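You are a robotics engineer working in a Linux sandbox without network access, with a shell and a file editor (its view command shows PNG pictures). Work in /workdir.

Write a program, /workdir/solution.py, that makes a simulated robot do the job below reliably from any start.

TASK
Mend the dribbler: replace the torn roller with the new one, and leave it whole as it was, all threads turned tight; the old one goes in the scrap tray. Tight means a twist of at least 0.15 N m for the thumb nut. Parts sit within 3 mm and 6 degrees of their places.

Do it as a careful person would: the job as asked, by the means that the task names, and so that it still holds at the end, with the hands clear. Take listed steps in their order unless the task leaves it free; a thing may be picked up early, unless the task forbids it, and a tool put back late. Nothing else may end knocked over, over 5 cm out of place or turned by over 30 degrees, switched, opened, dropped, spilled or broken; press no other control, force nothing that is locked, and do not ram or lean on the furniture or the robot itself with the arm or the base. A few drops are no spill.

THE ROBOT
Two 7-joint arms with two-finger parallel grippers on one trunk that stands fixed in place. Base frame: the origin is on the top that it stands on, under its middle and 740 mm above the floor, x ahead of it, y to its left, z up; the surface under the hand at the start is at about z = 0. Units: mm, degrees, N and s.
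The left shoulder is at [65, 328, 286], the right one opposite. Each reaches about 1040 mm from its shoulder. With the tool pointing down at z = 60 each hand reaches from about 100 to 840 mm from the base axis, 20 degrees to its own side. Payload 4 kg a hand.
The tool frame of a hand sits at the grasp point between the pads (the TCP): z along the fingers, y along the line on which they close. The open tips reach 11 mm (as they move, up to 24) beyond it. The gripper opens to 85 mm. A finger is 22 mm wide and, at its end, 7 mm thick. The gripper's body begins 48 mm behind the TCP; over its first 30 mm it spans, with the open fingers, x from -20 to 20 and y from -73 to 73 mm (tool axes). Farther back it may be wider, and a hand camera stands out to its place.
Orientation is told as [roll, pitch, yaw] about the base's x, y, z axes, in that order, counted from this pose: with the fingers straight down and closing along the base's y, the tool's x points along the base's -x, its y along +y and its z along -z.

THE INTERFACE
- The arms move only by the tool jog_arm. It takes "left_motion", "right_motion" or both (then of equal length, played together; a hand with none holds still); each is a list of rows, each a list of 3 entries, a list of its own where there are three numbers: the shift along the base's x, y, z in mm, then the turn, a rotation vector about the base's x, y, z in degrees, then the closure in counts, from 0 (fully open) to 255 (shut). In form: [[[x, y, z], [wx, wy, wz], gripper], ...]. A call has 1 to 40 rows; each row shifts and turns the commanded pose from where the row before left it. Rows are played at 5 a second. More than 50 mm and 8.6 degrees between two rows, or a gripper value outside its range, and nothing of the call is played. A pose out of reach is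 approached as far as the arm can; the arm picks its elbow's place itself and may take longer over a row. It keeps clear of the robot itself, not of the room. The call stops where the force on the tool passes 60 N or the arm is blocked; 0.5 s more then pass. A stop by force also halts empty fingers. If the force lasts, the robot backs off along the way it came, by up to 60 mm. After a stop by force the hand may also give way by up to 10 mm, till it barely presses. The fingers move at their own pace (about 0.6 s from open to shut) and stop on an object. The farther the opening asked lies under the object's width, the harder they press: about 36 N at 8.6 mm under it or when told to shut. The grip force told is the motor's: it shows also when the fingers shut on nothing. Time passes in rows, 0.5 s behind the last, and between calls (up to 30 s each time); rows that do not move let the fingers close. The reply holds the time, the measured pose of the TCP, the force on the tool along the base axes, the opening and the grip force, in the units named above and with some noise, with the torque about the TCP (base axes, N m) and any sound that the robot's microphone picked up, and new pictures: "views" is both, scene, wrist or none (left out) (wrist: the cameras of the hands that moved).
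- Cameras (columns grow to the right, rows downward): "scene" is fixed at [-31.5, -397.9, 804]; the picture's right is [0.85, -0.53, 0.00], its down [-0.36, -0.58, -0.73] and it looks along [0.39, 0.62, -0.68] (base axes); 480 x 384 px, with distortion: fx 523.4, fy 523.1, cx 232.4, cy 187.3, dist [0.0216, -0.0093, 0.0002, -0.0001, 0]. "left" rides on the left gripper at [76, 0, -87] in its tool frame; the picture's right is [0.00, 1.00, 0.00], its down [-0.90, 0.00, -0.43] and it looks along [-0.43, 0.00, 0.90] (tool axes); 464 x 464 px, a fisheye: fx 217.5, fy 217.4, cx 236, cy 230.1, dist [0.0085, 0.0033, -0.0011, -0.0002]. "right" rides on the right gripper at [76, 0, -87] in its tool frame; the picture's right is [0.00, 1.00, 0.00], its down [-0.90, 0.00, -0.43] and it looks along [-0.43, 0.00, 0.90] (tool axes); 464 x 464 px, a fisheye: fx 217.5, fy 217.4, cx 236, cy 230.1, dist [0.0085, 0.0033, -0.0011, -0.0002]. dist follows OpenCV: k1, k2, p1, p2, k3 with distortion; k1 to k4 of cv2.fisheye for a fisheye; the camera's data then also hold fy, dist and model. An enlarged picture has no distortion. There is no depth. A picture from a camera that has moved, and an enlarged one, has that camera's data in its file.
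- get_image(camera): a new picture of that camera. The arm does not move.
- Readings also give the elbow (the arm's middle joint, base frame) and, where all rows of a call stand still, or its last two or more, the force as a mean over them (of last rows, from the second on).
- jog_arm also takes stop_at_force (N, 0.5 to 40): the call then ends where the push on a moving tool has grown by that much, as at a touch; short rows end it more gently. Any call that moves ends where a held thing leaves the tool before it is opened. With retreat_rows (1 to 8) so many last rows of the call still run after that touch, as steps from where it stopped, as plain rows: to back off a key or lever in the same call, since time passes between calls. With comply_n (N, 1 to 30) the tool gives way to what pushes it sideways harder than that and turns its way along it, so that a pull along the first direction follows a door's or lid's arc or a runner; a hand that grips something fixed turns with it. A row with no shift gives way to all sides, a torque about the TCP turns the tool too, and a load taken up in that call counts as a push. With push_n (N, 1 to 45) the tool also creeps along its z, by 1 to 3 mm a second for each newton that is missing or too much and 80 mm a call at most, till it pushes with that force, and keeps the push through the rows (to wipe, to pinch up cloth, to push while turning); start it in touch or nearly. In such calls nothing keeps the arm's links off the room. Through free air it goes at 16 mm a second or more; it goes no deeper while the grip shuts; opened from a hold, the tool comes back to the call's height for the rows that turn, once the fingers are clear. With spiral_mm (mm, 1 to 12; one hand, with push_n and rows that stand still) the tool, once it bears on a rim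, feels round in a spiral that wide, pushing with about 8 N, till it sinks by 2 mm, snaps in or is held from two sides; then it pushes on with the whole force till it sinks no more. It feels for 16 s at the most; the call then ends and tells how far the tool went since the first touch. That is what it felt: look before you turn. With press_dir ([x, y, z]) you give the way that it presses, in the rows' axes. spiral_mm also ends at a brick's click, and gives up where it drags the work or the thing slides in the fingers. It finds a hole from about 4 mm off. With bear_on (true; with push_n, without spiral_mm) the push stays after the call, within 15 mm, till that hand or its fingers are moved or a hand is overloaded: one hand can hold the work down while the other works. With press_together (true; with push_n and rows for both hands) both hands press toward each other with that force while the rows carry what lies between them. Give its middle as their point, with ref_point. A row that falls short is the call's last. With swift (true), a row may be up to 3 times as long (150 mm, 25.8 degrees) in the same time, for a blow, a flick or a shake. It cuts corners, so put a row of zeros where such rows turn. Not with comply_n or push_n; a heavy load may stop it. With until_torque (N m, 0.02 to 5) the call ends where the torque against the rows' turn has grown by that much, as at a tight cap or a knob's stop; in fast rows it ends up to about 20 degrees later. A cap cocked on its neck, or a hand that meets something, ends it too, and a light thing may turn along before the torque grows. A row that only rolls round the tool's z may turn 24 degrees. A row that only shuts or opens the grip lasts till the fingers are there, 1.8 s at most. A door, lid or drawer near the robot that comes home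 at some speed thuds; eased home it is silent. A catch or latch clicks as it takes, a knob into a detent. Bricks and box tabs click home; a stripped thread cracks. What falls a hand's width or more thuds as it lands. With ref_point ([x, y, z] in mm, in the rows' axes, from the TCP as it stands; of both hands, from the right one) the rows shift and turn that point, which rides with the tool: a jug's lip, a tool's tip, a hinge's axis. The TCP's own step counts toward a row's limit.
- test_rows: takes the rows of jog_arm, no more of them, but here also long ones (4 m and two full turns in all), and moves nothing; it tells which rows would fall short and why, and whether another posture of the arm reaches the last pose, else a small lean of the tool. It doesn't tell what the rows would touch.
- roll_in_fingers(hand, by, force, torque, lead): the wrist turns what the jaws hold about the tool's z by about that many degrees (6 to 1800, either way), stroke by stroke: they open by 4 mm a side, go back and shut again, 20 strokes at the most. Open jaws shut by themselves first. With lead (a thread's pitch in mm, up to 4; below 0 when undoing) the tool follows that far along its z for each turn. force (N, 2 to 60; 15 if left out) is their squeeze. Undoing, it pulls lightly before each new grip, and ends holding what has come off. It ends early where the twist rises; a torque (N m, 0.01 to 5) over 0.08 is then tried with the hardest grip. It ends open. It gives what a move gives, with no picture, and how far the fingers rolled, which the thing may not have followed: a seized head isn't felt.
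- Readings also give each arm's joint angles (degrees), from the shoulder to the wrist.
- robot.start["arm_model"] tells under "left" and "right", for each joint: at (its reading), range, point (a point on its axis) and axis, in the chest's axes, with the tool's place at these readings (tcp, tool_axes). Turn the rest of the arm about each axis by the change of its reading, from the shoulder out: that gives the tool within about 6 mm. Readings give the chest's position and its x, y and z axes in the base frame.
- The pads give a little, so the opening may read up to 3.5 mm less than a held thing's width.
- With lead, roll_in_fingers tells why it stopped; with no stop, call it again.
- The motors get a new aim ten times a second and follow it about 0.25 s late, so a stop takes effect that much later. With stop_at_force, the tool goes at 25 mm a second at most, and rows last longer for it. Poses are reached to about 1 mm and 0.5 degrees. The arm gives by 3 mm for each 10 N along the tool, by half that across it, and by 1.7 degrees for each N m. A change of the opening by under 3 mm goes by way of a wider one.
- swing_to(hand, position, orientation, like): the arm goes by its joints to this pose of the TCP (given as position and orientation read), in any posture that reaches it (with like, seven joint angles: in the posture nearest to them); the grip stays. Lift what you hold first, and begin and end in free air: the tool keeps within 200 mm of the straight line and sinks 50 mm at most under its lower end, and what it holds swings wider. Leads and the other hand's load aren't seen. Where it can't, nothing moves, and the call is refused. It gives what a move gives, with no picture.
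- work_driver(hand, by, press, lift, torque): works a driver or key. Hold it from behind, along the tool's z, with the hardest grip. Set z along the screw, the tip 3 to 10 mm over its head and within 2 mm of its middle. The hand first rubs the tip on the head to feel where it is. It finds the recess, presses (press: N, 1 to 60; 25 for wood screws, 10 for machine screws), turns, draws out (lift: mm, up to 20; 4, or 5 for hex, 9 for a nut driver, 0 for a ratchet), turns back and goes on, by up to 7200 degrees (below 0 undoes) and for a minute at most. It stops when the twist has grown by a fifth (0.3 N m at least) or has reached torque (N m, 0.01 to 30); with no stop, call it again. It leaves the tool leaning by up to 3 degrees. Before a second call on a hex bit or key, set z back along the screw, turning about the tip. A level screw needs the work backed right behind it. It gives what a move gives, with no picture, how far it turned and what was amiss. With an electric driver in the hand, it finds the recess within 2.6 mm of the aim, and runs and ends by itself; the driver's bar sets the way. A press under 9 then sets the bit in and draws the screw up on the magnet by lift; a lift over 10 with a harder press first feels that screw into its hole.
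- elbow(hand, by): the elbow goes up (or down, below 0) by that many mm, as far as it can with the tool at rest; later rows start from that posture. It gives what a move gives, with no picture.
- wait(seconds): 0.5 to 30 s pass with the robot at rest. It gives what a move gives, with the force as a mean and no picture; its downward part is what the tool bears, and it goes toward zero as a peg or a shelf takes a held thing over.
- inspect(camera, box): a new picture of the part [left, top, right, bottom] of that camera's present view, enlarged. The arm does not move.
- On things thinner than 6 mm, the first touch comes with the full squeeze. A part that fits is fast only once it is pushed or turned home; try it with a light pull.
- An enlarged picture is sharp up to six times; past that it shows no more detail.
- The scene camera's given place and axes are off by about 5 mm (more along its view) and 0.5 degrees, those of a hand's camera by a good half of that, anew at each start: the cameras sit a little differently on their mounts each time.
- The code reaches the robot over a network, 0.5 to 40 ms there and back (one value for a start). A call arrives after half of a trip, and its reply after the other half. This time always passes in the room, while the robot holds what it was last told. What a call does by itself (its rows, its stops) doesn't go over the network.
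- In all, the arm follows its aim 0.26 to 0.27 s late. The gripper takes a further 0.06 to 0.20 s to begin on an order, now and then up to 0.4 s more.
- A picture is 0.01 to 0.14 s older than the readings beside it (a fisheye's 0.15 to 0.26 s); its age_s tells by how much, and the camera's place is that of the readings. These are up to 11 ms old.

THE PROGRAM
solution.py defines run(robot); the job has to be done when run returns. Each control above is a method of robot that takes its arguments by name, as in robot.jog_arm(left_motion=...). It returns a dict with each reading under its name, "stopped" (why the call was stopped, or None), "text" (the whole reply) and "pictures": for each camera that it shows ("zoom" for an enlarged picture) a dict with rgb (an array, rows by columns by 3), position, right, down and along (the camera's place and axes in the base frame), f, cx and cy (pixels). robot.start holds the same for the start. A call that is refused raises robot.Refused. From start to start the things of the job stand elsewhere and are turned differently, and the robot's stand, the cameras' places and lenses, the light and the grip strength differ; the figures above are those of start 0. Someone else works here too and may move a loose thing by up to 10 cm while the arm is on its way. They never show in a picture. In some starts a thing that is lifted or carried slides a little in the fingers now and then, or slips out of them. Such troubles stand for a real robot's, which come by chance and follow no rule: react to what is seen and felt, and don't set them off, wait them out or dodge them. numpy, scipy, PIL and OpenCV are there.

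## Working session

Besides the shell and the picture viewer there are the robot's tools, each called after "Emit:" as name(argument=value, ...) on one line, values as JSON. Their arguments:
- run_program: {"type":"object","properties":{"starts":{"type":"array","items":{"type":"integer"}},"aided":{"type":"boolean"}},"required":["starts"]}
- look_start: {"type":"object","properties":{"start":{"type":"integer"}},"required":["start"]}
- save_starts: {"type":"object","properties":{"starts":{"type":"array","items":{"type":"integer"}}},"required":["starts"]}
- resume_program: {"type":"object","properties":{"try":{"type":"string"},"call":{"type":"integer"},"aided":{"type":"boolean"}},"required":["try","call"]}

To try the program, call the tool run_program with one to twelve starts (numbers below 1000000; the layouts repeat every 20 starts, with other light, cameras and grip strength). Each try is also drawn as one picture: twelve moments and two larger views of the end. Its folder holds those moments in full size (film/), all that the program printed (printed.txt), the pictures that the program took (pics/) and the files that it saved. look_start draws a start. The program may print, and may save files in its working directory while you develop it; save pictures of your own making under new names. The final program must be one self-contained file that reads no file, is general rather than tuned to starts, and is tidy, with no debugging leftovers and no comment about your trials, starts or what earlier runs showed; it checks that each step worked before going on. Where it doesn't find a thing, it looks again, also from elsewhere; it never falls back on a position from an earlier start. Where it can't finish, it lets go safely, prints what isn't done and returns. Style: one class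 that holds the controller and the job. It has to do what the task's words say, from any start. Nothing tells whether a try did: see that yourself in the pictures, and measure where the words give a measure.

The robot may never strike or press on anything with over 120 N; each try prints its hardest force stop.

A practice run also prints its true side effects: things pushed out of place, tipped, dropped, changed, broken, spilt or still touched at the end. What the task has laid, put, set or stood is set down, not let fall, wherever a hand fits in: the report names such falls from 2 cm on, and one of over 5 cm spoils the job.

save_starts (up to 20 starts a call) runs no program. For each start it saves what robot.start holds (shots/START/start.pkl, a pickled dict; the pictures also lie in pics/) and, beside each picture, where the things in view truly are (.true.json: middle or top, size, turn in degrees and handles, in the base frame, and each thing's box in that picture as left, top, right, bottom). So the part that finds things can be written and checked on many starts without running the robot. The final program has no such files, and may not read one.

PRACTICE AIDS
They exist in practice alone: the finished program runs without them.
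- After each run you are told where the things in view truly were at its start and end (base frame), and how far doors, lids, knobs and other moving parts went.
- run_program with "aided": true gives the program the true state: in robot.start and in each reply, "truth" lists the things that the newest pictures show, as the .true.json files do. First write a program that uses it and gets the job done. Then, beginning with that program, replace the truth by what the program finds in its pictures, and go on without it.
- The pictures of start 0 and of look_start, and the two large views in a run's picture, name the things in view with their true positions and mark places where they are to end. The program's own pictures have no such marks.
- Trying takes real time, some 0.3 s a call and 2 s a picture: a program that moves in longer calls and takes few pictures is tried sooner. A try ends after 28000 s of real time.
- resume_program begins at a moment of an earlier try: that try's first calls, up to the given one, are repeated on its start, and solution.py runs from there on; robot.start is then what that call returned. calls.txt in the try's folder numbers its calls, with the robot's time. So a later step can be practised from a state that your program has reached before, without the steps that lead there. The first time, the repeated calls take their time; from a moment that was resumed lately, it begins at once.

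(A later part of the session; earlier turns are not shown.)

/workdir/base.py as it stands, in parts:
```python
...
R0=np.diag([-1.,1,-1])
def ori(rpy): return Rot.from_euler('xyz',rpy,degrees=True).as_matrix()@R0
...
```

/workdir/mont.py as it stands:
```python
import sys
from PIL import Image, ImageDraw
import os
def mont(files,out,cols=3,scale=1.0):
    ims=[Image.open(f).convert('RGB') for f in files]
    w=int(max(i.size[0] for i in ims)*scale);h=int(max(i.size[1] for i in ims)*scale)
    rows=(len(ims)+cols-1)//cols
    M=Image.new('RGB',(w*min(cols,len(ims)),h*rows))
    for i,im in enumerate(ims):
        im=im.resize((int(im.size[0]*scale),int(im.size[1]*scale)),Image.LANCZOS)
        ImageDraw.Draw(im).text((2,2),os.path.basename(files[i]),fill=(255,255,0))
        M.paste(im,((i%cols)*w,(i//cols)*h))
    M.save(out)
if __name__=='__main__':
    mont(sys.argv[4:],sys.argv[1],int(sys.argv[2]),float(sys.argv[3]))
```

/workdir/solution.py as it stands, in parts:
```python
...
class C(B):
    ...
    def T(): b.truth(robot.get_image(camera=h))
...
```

```bash
cd /workdir; grep -v -e '^$' -e '258.0, 50' runs/010*/printed.txt | cut -c1-250
```

```text
press 350.0 [371.9, 53.9, 86.6] [-0.2, 0.1, 39.9] F [-0.28, -1.19, 4.16] M [-0.07, -0.02, -0.04] w 24.2 36.6 j 14.8 120.3 
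turn 355.3 [372.0, 53.9, 85.4] [0.1, 0.2, 87.7] F [-2.39, -1.26, 2.22] M [-0.04, 0.03, 0.0] w 24.2 35.5 j 87.9 -97.6 
pull 356.4 [372.0, 53.9, 85.4] [0.2, 0.2, 88.0] F [0.4, 0.69, -7.49] M [0.0, 0.0, -0.04] w 23.6 36.0 j 87.8 -97.4 
   T thumb nut [372.0, 54.0, 66.0] -158.0 0 [59.0, 73.0]
back 362.5 [372.3, 53.8, 85.9] [0.3, 0.1, 40.0] F [0.1, 0.1, 0.1] M [0.0, 0.0, 0.0] w 30.7 0.1 j 16.5 124.9 
grip 255 363.4 [372.2, 54.3, 86.2] [0.2, 0.3, 39.9] F [-0.1, 0.17, 0.23] M [0.02, 0.05, 0.01] w 23.5 35.9 j 16.6 125.1 
turn 368.7 [371.8, 54.3, 85.5] [0.0, 0.4, 87.8] F [-0.18, -3.34, 0.75] M [-0.03, -0.02, 0.01] w 23.5 35.0 j 87.0 -99.4 
back 374.8 [372.4, 53.6, 84.9] [0.2, 0.1, 40.0] F [0.6, 0.5, -0.4] M [0.01, 0.0, -0.01] w 31.1 0.2 j 16.9 125.6 
grip 255 375.8 [372.0, 53.9, 84.7] [0.2, 0.1, 40.0] F [-0.43, 0.48, 0.1] M [0.09, 0.02, 0.03] w 24.1 35.8 j 17.0 125.6 
turn 381.9 [372.0, 54.0, 84.3] [-0.1, 0.2, 87.9] F [0.18, -0.14, 0.03] M [-0.01, 0.01, -0.01] w 24.1 36.1 j 88.9 -96.0 
back 388.3 [371.4, 54.1, 84.6] [0.2, 0.1, 39.9] F [0.2, 0.5, 0.0] M [0.0, 0.0, 0.02] w 30.8 0.0 j 16.6 124.6 
grip 255 389.2 [371.8, 53.6, 84.5] [0.0, 0.1, 39.9] F [0.31, -1.13, 0.21] M [-0.07, -0.02, 0.02] w 23.5 36.1 j 16.7 124.5 
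turn 394.6 [372.0, 53.6, 83.9] [0.0, 0.2, 87.6] F [2.36, -1.84, 0.45] M [0.0, 0.04, 0.0] w 23.4 35.7 j 87.5 -98.4 
back 400.1 [371.2, 54.3, 84.2] [0.2, 0.1, 40.2] F [-0.6, -0.1, -0.3] M [-0.01, -0.02, 0.03] w 31.0 0.1 j 15.4 122.5 
grip 255 401.0 [371.5, 53.6, 84.1] [0.1, 0.1, 40.1] F [0.55, -0.81, -0.03] M [-0.03, 0.01, -0.02] w 24.1 35.5 j 15.4 122.5 
turn 406.3 [371.9, 54.4, 83.3] [-0.1, 0.3, 87.9] F [0.36, -2.42, 2.19] M [-0.03, -0.1, -0.03] w 23.6 35.7 j 85.9 -100.8 
back 411.9 [371.5, 54.2, 83.7] [0.2, 0.2, 40.2] F [-0.4, -0.2, -0.2] M [0.02, 0.05, 0.02] w 31.1 0.0 j 17.5 126.4 
grip 255 413.1 [371.7, 53.9, 83.5] [0.1, 0.2, 40.2] F [0.28, -0.25, 0.3] M [-0.1, -0.04, 0.01] w 23.9 35.7 j 17.6 126.4 
turn 418.4 [371.9, 54.0, 82.8] [0.0, 0.5, 87.7] F [0.02, -4.51, 2.65] M [-0.08, 0.03, 0.01] w 23.9 35.9 j 87.5 -98.4 
back 424.5 [371.9, 54.1, 82.5] [0.2, 0.1, 40.0] F [0.4, -0.1, 0.5] M [0.02, -0.02, 0.01] w 31.0 0.1 j 15.4 122.3 
grip 255 425.6 [371.8, 54.0, 82.1] [0.1, 0.1, 39.9] F [0.35, -0.43, -0.07] M [0.01, -0.04, 0.02] w 23.3 35.9 j 15.5 122.2 
slow 434.1 [371.9, 54.2, 81.6] [0.0, 0.5, 91.4] F [0.2, -0.2, -0.5] M [-0.06, 0.01, -0.18] w 23.3 35.6 j 54.1 -136.1 stopped in row 39 (right hand): the torque grew by the amount asked; t
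clock: 434.1
left_position: [300.6, 400.0, 330.9]
left_orientation: [0.0, 0.0, 0.0]
left_contact_force: [0.1, 0.7, 0.0]
left_moment: [0.0, -0.02, 0.03]
left_gripper_width: 85.3
left_finger_force: 0.2
left_joint angles: [95.1, -46.4, 51.3, 110.5, 35.1, 100.5, 133.0]
left_elbow: [91.6, 626.9, 579.7]
right_position: [371.9, 54.2, 81.6]
right_orientation: [0.0, 0.5, 91.4]
right_contact_force: [0.2, -0.2, -0.5]
right_moment: [-0.06, 0.01, -0.18]
right_gripper_width: 23.3
right_finger_force: 35.6
right_joint angles: [54.1, 39.8, 5.0, 94.0, -4.0, 46.7, -136.1]
right_elbow: [223.2, -112.7, 610.4]
right joints allow a turn about the tool's z of: [80.0, -360.0]
chest position: [0.0, 0.0, 285.9]
chest axes: [[1.0, 0.0, 0.0], [0.0, 1.0, 0.0], [0.0, 0.0, 1.0]]
stopped in row 39 (right hand): the torque grew by the amount asked; the commanded pose is now the measured one
   T thumb nut [372.0, 54.0, 62.0] 137.0 0 [55.0, 69.0]
 435.6 [371.9, 54.2, 81.6] [0.0, 0.4, 91.8] F [0.36, 0.33, 0.19] M [-0.05, -0.12, 0.06] w 23.3 35.4 j 54.0 -135.8 
nudge 436.4 [371.9, 54.1, 81.6] [0.0, 0.4, 89.0] F [0.0, -0.6, 1.2] M [0.02, 0.06, 0.15] w 23.3 36.0 j 54.5 -138.0 
right joints allow a turn about the tool's z of: [80.0, -360.0]
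nudge 437.1 [371.9, 54.2, 81.6] [0.0, 0.4, 86.2] F [1.1, 0.2, -0.6] M [-0.04, -0.07, 0.24] w 23.3 35.9 j 54.9 -140.1 
right joints allow a turn about the tool's z of: [80.0, -360.0]
nudge 437.9 [371.9, 54.1, 81.6] [0.0, 0.4, 83.2] F [-0.4, 0.0, 0.8] M [0.04, 0.03, 0.26] w 23.3 35.2 j 55.4 -142.4 
right joints allow a turn about the tool's z of: [80.0, -360.0]
nudge 438.6 [371.9, 54.2, 81.6] [0.0, 0.4, 80.4] F [0.6, -1.2, 1.1] M [0.05, 0.08, 0.21] w 23.5 36.1 j 56.0 -144.6 
right joints allow a turn about the tool's z of: [70.0, -360.0]
nudge 439.3 [371.9, 54.2, 81.6] [0.0, 0.4, 77.4] F [0.5, -0.3, 0.4] M [0.04, 0.07, 0.3] w 23.5 36.2 j 56.5 -147.0 
right joints allow a turn about the tool's z of: [70.0, -360.0]
nudge 440.1 [372.0, 54.3, 81.5] [0.0, 0.4, 74.1] F [-0.3, -0.2, 0.4] M [0.0, 0.0, 0.29] w 23.5 35.8 j 57.0 -149.5 
right joints allow a turn about the tool's z of: [70.0, -360.0]
nudge 440.8 [372.0, 54.3, 81.5] [0.1, 0.3, 71.3] F [0.5, -0.2, -0.7] M [0.05, 0.04, 0.21] w 23.5 36.1 j 57.5 -151.7 
right joints allow a turn about the tool's z of: [60.0, -360.0]
nudge 441.5 [372.0, 54.3, 81.5] [0.1, 0.3, 68.1] F [0.3, 0.8, 0.1] M [-0.01, -0.08, 0.24] w 24.1 36.3 j 58.0 -154.2 
right joints allow a turn about the tool's z of: [60.0, -360.0]
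nudge 442.3 [372.0, 54.3, 81.5] [0.1, 0.3, 65.0] F [1.3, 0.9, 0.6] M [0.04, 0.04, 0.12] w 24.1 35.8 j 58.6 -156.5 
right joints allow a turn about the tool's z of: [60.0, -360.0]
nudge 443.8 [372.0, 54.3, 81.5] [0.1, 0.3, 61.8] F [-0.2, 0.7, -0.1] M [0.06, 0.02, 0.1] w 24.1 35.5 j 59.1 -159.0 
right joints allow a turn about the tool's z of: [50.0, -360.0]
nudge 444.5 [372.0, 54.2, 81.6] [0.1, 0.3, 58.9] F [0.4, 0.9, -0.4] M [-0.05, -0.12, 0.13] w 24.1 35.3 j 59.6 -161.3 
right joints allow a turn about the tool's z of: [50.0, -360.0]
nudge 445.2 [371.9, 54.0, 81.7] [0.2, 0.4, 56.1] F [-3.1, 0.8, 0.1] M [0.01, -0.02, 0.1] w 23.3 36.0 j 60.0 -163.4 
right joints allow a turn about the tool's z of: [50.0, -360.0]
nudge 446.0 [371.9, 54.0, 81.8] [0.3, 0.4, 52.7] F [-1.5, 0.8, -0.3] M [-0.04, -0.03, 0.04] w 23.3 36.0 j 62.1 -164.1 
right joints allow a turn about the tool's z of: [50.0, -360.0]
nudge 446.7 [371.9, 54.0, 81.8] [0.3, 0.4, 50.0] F [-0.8, 1.1, 0.4] M [0.03, 0.03, 0.12] w 23.3 35.3 j 63.8 -164.9 
right joints allow a turn about the tool's z of: [40.0, -360.0]
   T thumb nut [372.0, 54.0, 62.0] 124.0 0 [55.0, 69.0]
```

```bash
cd /workdir; python3 - <<'E'
from mont import mont
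import glob
f=[]
for s in [0,2,3,6,10,12,17,19]:
    z=sorted(glob.glob(f'runs/008_start{s}/pics/*_zoom.png'))
    f+= [z[0],z[2],z[4]]
mont(f,'pics/m.png',6,0.72)
E
```

```text
(no output)
```

View /workdir/pics/m.png

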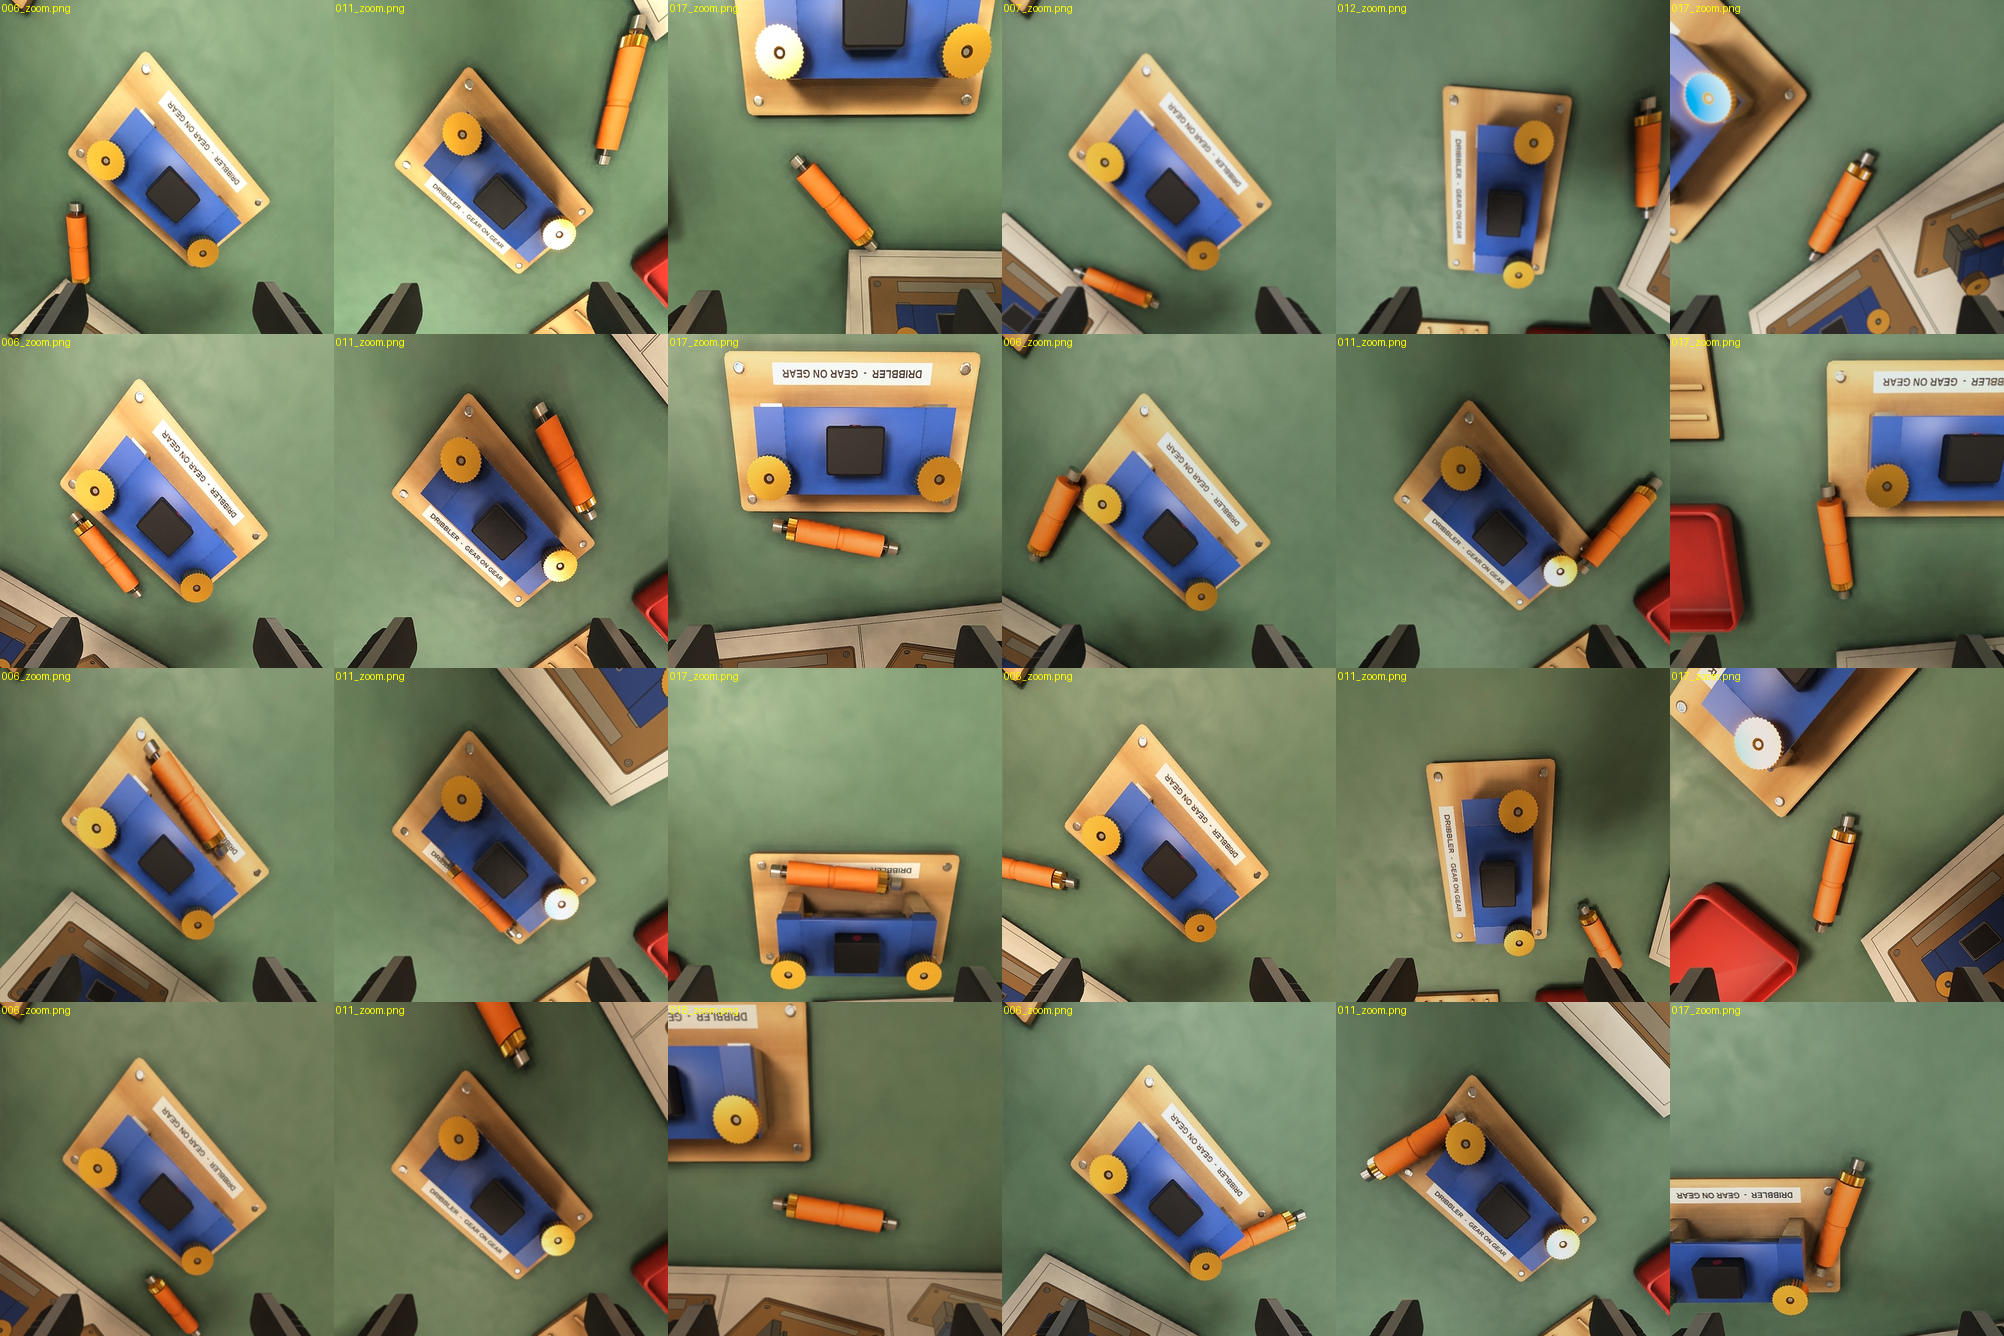

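```bash
cd /workdir; python3 - <<'E'
import pickle,numpy as np
from base import *
np.set_printoptions(precision=2,suppress=True,linewidth=150)
for s in [0,2,3,6,10,12,17,19]:
    st,data=pickle.load(open(f'runs/008_start{s}/data.pkl','rb'))
    out=[]
    for name,r,last in data:
        p=list(r['pictures'].values())[0]
        R=ori(last['right_orientation']); t=np.array(last['right_position'])
        Rc=np.c_[p['right'],p['down'],p['along']]
        out.append(np.r_[R.T@(p['position']-t), Rot.from_matrix(R.T@Rc).as_euler('xyz',degrees=True)])
    out=np.array(out); print(s,out.mean(0),out.std(0),st['pictures']['right']['f'],st['pictures']['right']['cx'],st['pictures']['right']['cy'],st['pictures']['right']['dist'])
print(data[1][1].keys(), data[1][1]['text'])
print({k:v for k,v in data[1][1]['pictures']['zoom'].items() if k!='rgb'})
print({k:v for k,v in data[0][1]['pictures']['right'].items() if k!='rgb'})
E
```

```text
0 [ 76.41  -0.15 -86.04 -25.51   0.01  89.97] [0.36 0.42 0.13 0.03 0.02 0.03] 217.5 236.0 230.1 [ 0.01  0.   -0.   -0.  ]
2 [ 76.17  -0.41 -86.06 -25.49  -0.02  89.99] [0.33 0.2  0.14 0.04 0.03 0.02] 217.5 236.0 230.1 [ 0.01  0.   -0.   -0.  ]
3 [ 76.87  -0.24 -85.41 -25.47   0.01  89.94] [0.55 0.55 0.15 0.05 0.03 0.01] 217.5 236.0 230.1 [ 0.01  0.   -0.   -0.  ]
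6 [ 75.98   0.08 -85.6  -25.52   0.01  89.87] [0.5  0.43 0.07 0.11 0.09 0.04] 217.5 236.0 230.1 [ 0.01  0.   -0.   -0.  ]
10 [ 76.33  -0.36 -85.55 -25.49   0.02  90.08] [0.39 0.52 0.19 0.01 0.03 0.02] 217.5 236.0 230.1 [ 0.01  0.   -0.   -0.  ]
12 [ 76.66  -0.49 -85.59 -25.43   0.01  90.01] [0.41 0.51 0.13 0.04 0.06 0.02] 217.5 236.0 230.1 [ 0.01  0.   -0.   -0.  ]
17 [ 76.43   0.04 -86.01 -25.49   0.05  90.06] [0.43 0.29 0.12 0.07 0.11 0.02] 217.5 236.0 230.1 [ 0.01  0.   -0.   -0.  ]
19 [ 76.41   0.14 -85.81 -25.49  -0.01  89.94] [0.4  0.46 0.19 0.05 0.03 0.02] 217.5 236.0 230.1 [ 0.01  0.   -0.   -0.  ]
dict_keys(['stopped', 'text', '1.54 times; it has an f, cx and cy of its own', 'truth', 'pictures']) 1.54 times; it has an f, cx and cy of its own
{'position': array([332.4,  70. , 226. ]), 'right': array([-0.71,  0.7 ,  0.  ]), 'down': array([0.64, 0.64, 0.43]), 'along': array([ 0.3 ,  0.31, -0.9 ]), 'f': 334.6, 'cx': 231.8, 'cy': 349.0, 'age_s': 0.181}
{'position': array([273.2,  30.8, 415.5]), 'right': array([-0.,  1.,  0.]), 'down': array([0.9 , 0.  , 0.43]), 'along': array([ 0.43,  0.  , -0.9 ]), 'f': 217.5, 'cx': 236.0, 'cy': 230.1, 'fy': 217.4, 'dist': array([ 0.01,  0.  , -0.  , -0.  ]), 'model': 'fisheye', 'age_s': 0.168}
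```

```bash
cd /workdir; python3 - <<'E'
import pickle,numpy as np
from base import *
np.set_printoptions(precision=2,suppress=True,linewidth=150)
def mount(p,last,h):
    R=ori(last[h+'_orientation']); t=np.array(last[h+'_position'])
    Rc=np.c_[p['right'],p['down'],p['along']]
    return np.r_[R.T@(p['position']-t), Rot.from_matrix(R.T@Rc).as_euler('xyz',degrees=True)], p['position']-t-R@np.array([76.3,0,-86])
for s in range(8):
    d=pickle.load(open(f'shots/{s}/start.pkl','rb'))
    print(s,mount(d['pictures']['left'],d,'left')[0],mount(d['pictures']['right'],d,'right')[0])
for s in [0,3,6,10]:
    st,data=pickle.load(open(f'runs/008_start{s}/data.pkl','rb'))
    print(s,'start',*mount(st['pictures']['right'],st,'right'))
    for name,r,last in data:
        print(s,name,*mount(list(r['pictures'].values())[0],last,'right'),last['right_position'],last['right_orientation'])
E
```

```text
0 [ 75.9   -0.6  -87.2  -25.5    0.02  89.97] [ 76.7   -0.6  -85.9  -25.52   0.03  89.97]
1 [ 75.7   -1.   -87.5  -25.4    0.08  90.06] [ 76.5   -0.9  -85.7  -25.42   0.07  90.05]
2 [ 75.7    0.   -87.   -25.5   -0.05  89.92] [ 76.15  -0.77 -85.93 -25.49  -0.07  90.  ]
3 [ 76.1   -1.   -87.1  -25.44   0.01  89.95] [ 77.2   -0.4  -85.4  -25.42   0.01  89.94]
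4 [ 76.2    1.2  -87.3  -25.5   -0.02  90.01] [ 75.75   0.02 -85.27 -25.52   0.04  89.95]
5 [ 77.2   -0.2  -87.2  -25.45  -0.01  90.02] [ 76.7    0.4  -85.7  -25.47   0.02  90.02]
6 [ 76.     1.3  -87.2  -25.61   0.1   89.89] [ 75.7    0.   -85.5  -25.6    0.09  89.9 ]
7 [ 75.1   -0.4  -86.9  -25.58  -0.03  89.99] [ 76.5   -0.8  -85.9  -25.57  -0.02  90.02]
0 start [ 76.7   -0.6  -85.9  -25.52   0.03  89.97] [-0.4 -0.6 -0.1]
0 over [ 76.6   -0.5  -85.8  -25.52   0.03  89.96] [-0.3 -0.5 -0.2] [349.3, 29.3, 329.6] [0.0, 0.0, 0.0]
0 cal0 [ 76.79   0.01 -86.1  -25.54  -0.02  90.03] [-0.35 -0.34  0.1 ] [386.0, 123.9, 140.8] [0.2, 0.0, 45.1]
0 cal1 [ 76.3   -0.62 -86.17 -25.46   0.03  89.96] [-0.44 -0.43  0.17] [383.8, 75.7, 138.6] [-0.1, 0.1, -45.3]
0 cal2 [ 75.73   0.19 -86.1  -25.47  -0.02  89.94] [-0.26 -0.54  0.1 ] [337.1, 75.8, 141.1] [-0.2, 0.0, -135.0]
0 cal3 [ 76.29   0.52 -86.13 -25.52   0.02  89.94] [-0.38 -0.36  0.13] [334.7, 124.2, 138.7] [0.2, -0.1, 134.9]
0 roller [ 76.75  -0.48 -85.93 -25.54   0.02  89.97] [-0.45 -0.48 -0.07] [460.8, 82.5, 168.4] [-0.1, -0.1, -0.1]
3 start [ 77.2   -0.4  -85.4  -25.42   0.01  89.94] [-0.9 -0.4 -0.6]
3 over [ 77.3   -0.5  -85.6  -25.43   0.01  89.94] [-1.  -0.5 -0.4] [352.4, 28.4, 328.4] [0.0, 0.0, 0.0]
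3 cal0 [ 77.42  -0.07 -85.34 -25.45   0.03  89.94] [-0.74 -0.84 -0.67] [383.1, 128.0, 139.6] [-0.1, -0.1, 44.9]
3 cal1 [ 76.86  -0.63 -85.3  -25.44  -0.    89.93] [-0.84 -0.05 -0.7 ] [383.8, 73.6, 141.2] [0.1, 0.0, -45.0]
3 cal2 [ 75.81  -0.44 -85.27 -25.56  -0.02  89.92] [-0.65 -0.04 -0.73] [335.4, 74.8, 141.0] [0.1, 0.1, -134.8]
3 cal3 [ 76.57   0.91 -85.64 -25.46   0.07  89.96] [-0.45 -0.84 -0.37] [335.5, 125.4, 139.0] [-0.2, -0.1, 134.9]
3 roller [ 77.25  -0.7  -85.33 -25.45  -0.03  89.92] [-0.95 -0.7  -0.67] [415.6, 90.7, 169.3] [0.0, -0.1, 0.0]
6 start [ 75.7    0.   -85.5  -25.6    0.09  89.9 ] [ 0.6  0.  -0.5]
6 over [ 75.5    0.3  -85.5  -25.6    0.08  89.92] [ 0.8  0.3 -0.5] [348.2, 30.4, 330.8] [0.0, 0.0, 0.0]
6 cal0 [ 75.89  -0.61 -85.64 -25.6   -0.04  89.89] [ 0.72 -0.14 -0.37] [383.9, 123.4, 139.2] [0.1, 0.2, 44.8]
6 cal1 [ 75.78   0.53 -85.5  -25.53   0.12  89.84] [ 0.75  0.01 -0.5 ] [387.4, 76.9, 140.7] [-0.1, -0.3, -44.7]
6 cal2 [ 76.64   0.56 -85.64 -25.31   0.02  89.82] [ 0.64 -0.15 -0.37] [335.5, 74.1, 140.0] [-0.1, -0.1, -135.0]
6 cal3 [ 76.65  -0.29 -85.7  -25.46  -0.16  89.85] [ 0.45 -0.04 -0.3 ] [336.7, 125.5, 138.9] [0.0, 0.0, 135.1]
6 roller [ 75.4   -0.01 -85.6  -25.62   0.05  89.92] [ 0.9  -0.02 -0.4 ] [415.5, 26.2, 170.4] [0.1, 0.0, -0.2]
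10 start [ 76.3   -0.8  -85.5  -25.5    0.01  90.09] [ 0.  -0.8 -0.5]
10 over [ 76.2   -0.7  -85.6  -25.5    0.02  90.1 ] [ 0.1 -0.7 -0.4] [351.0, 28.4, 330.3] [0.0, 0.0, 0.0]
10 cal0 [ 76.88  -0.79 -85.63 -25.49   0.05  90.09] [ 0.15 -0.97 -0.37] [384.5, 127.5, 139.5] [-0.2, 0.2, 44.9]
10 cal1 [ 75.87  -0.65 -85.23 -25.5    0.05  90.04] [-0.15 -0.77 -0.77] [384.0, 73.1, 140.1] [0.0, -0.1, -44.8]
10 cal2 [ 75.94   0.43 -85.4  -25.48   0.04  90.09] [ 0.05 -0.56 -0.6 ] [334.7, 75.8, 140.1] [0.2, 0.0, -134.9]
10 cal3 [ 76.79   0.31 -85.8  -25.46  -0.05  90.06] [ 0.13 -0.57 -0.2 ] [334.0, 125.1, 139.3] [0.0, 0.0, 134.7]
10 roller [ 76.3   -0.77 -85.67 -25.5    0.03  90.08] [-0.   -0.77 -0.33] [311.0, 86.0, 170.3] [0.0, -0.2, 0.1]
```

```bash
cd /workdir; cat > vis0.py <<'E'
import numpy as np, cv2, pickle
from scipy.spatial.transform import Rotation as Rot
from scipy.optimize import least_squares
from scipy.ndimage import map_coordinates, gaussian_filter1d
np.set_printoptions(precision=2,suppress=True,linewidth=170)
class View:
    def __init__(s,p,fix=np.zeros(6)):
        s.rgb=p['rgb'].astype(np.float32); s.p=p
        s.R0=Rot.from_matrix(np.c_[p['right'],p['down'],p['along']]).as_matrix(); s.t0=np.array(p['position'],float)
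        s.f=np.array([p['f'],p.get('fy',p['f'])]); s.c=np.array([p['cx'],p['cy']]); s.setfix(fix)
    def setfix(s,fix):
        s.R=s.R0@Rot.from_rotvec(fix[3:],degrees=True).as_matrix(); s.t=s.t0+s.R0@fix[:3]
    def project(s,P):
        q=(np.asarray(P,float)-s.t)@s.R
        return q[...,:2]/q[...,2:]*s.f+s.c
    def back(s,px,z):
        d=s.R@np.r_[(np.array(px)-s.c)/s.f,1]
        return s.t+d*(z-s.t[2])/d[2]
def box(u0,u1,v0,v1,z0,z1): return np.array([[u,v,z] for u in (u0,u1) for v in (v0,v1) for z in (z0,z1)],float)
def place(P,x,y,a):
    return P@Rot.from_euler('z',a,degrees=True).as_matrix().T+[x,y,0]
def outline(view,P,gap=4,trim=0):
    px=view.project(P); h=cv2.convexHull(px.astype(np.float32),returnPoints=False).ravel()
    A,B,W,N=[],[],[],[]
    mid=px[h].mean(0)
    for i,j in zip(h,np.roll(h,-1)):
        d=px[j]-px[i]; L=np.linalg.norm(d)
        n=np.array([d[1],-d[0]])/max(L,1e-9)
        if n@(px[i]-mid)<0: n=-n
        k=int((L-2*trim)//gap)
        for t in (trim+(np.arange(k)+.5)*(L-2*trim)/max(k,1))/L:
            A.append(i);B.append(j);W.append(t);N.append(n)
    return np.array(A),np.array(B),np.array(W)[:,None],np.array(N)
def edges(view,feat,pts,nor,reach,minstep):
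    t=np.arange(-reach-3,reach+3.01,.5)
    xy=pts[:,None]+nor[:,None]*t[None,:,None]
    col=cv2.remap(view.rgb,xy[...,0].astype(np.float32),xy[...,1].astype(np.float32),cv2.INTER_LINEAR)
    f=feat(col)
    step=f[:,:-10]-f[:,10:]      # +-2.5px
    g=f[:,4:-6]-f[:,6:-4]
    k=np.argmax((g+0.3*step)[:,1:-1],1)+6
    i=np.arange(len(pts))
    win=col[i[:,None],k[:,None]+np.arange(-6,7)]
    a=win[:,:2].mean(1); b=win[:,-2:].mean(1); d=a-b
    al=np.einsum('nkc,nc->nk',win-b[:,None],d)/np.maximum((d*d).sum(1),1)[:,None]
    pos=t[k]-2.25+.5*np.clip(al[:,2:-2],-.2,1.2).sum(1)
    ok=(step[i,k-5]>minstep)&(xy.min((1,2))>0)&(xy.max((1,2))<463)
    return pts+nor*pos[:,None],ok,a,b
fblue=lambda c:np.clip((c[...,2]-c[...,0])/(c[...,2]+c[...,0]+20),0,.35)
fwood=lambda c:np.clip((c[...,0]-c[...,1])/(c[...,0]+c[...,1]+20),-.12,.12)
E
cat > t1.py <<'E'
from vis0 import *
st,data=pickle.load(open('runs/008_start10/data.pkl','rb'))
v=View(data[5][1]['pictures']['zoom'])
for px in [(114,258),(405,259),(122,425),(392,425)]: print(v.back(px,9))
st,data=pickle.load(open('runs/008_start3/data.pkl','rb'))
v=View(data[5][1]['pictures']['zoom'])
for px in [(79,25),(433,25),(102,247),(411,247)]: print(v.back(px,9))
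E
python3 t1.py
```

```text
[302.    21.04   9.  ]
[302.54 179.77   9.  ]
[412.51  14.04   9.  ]
[412.53 189.26   9.  ]
[299.53  22.02   9.  ]
[299.33 179.06   9.  ]
[398.89  20.31   9.  ]
[398.63 186.06   9.  ]
```

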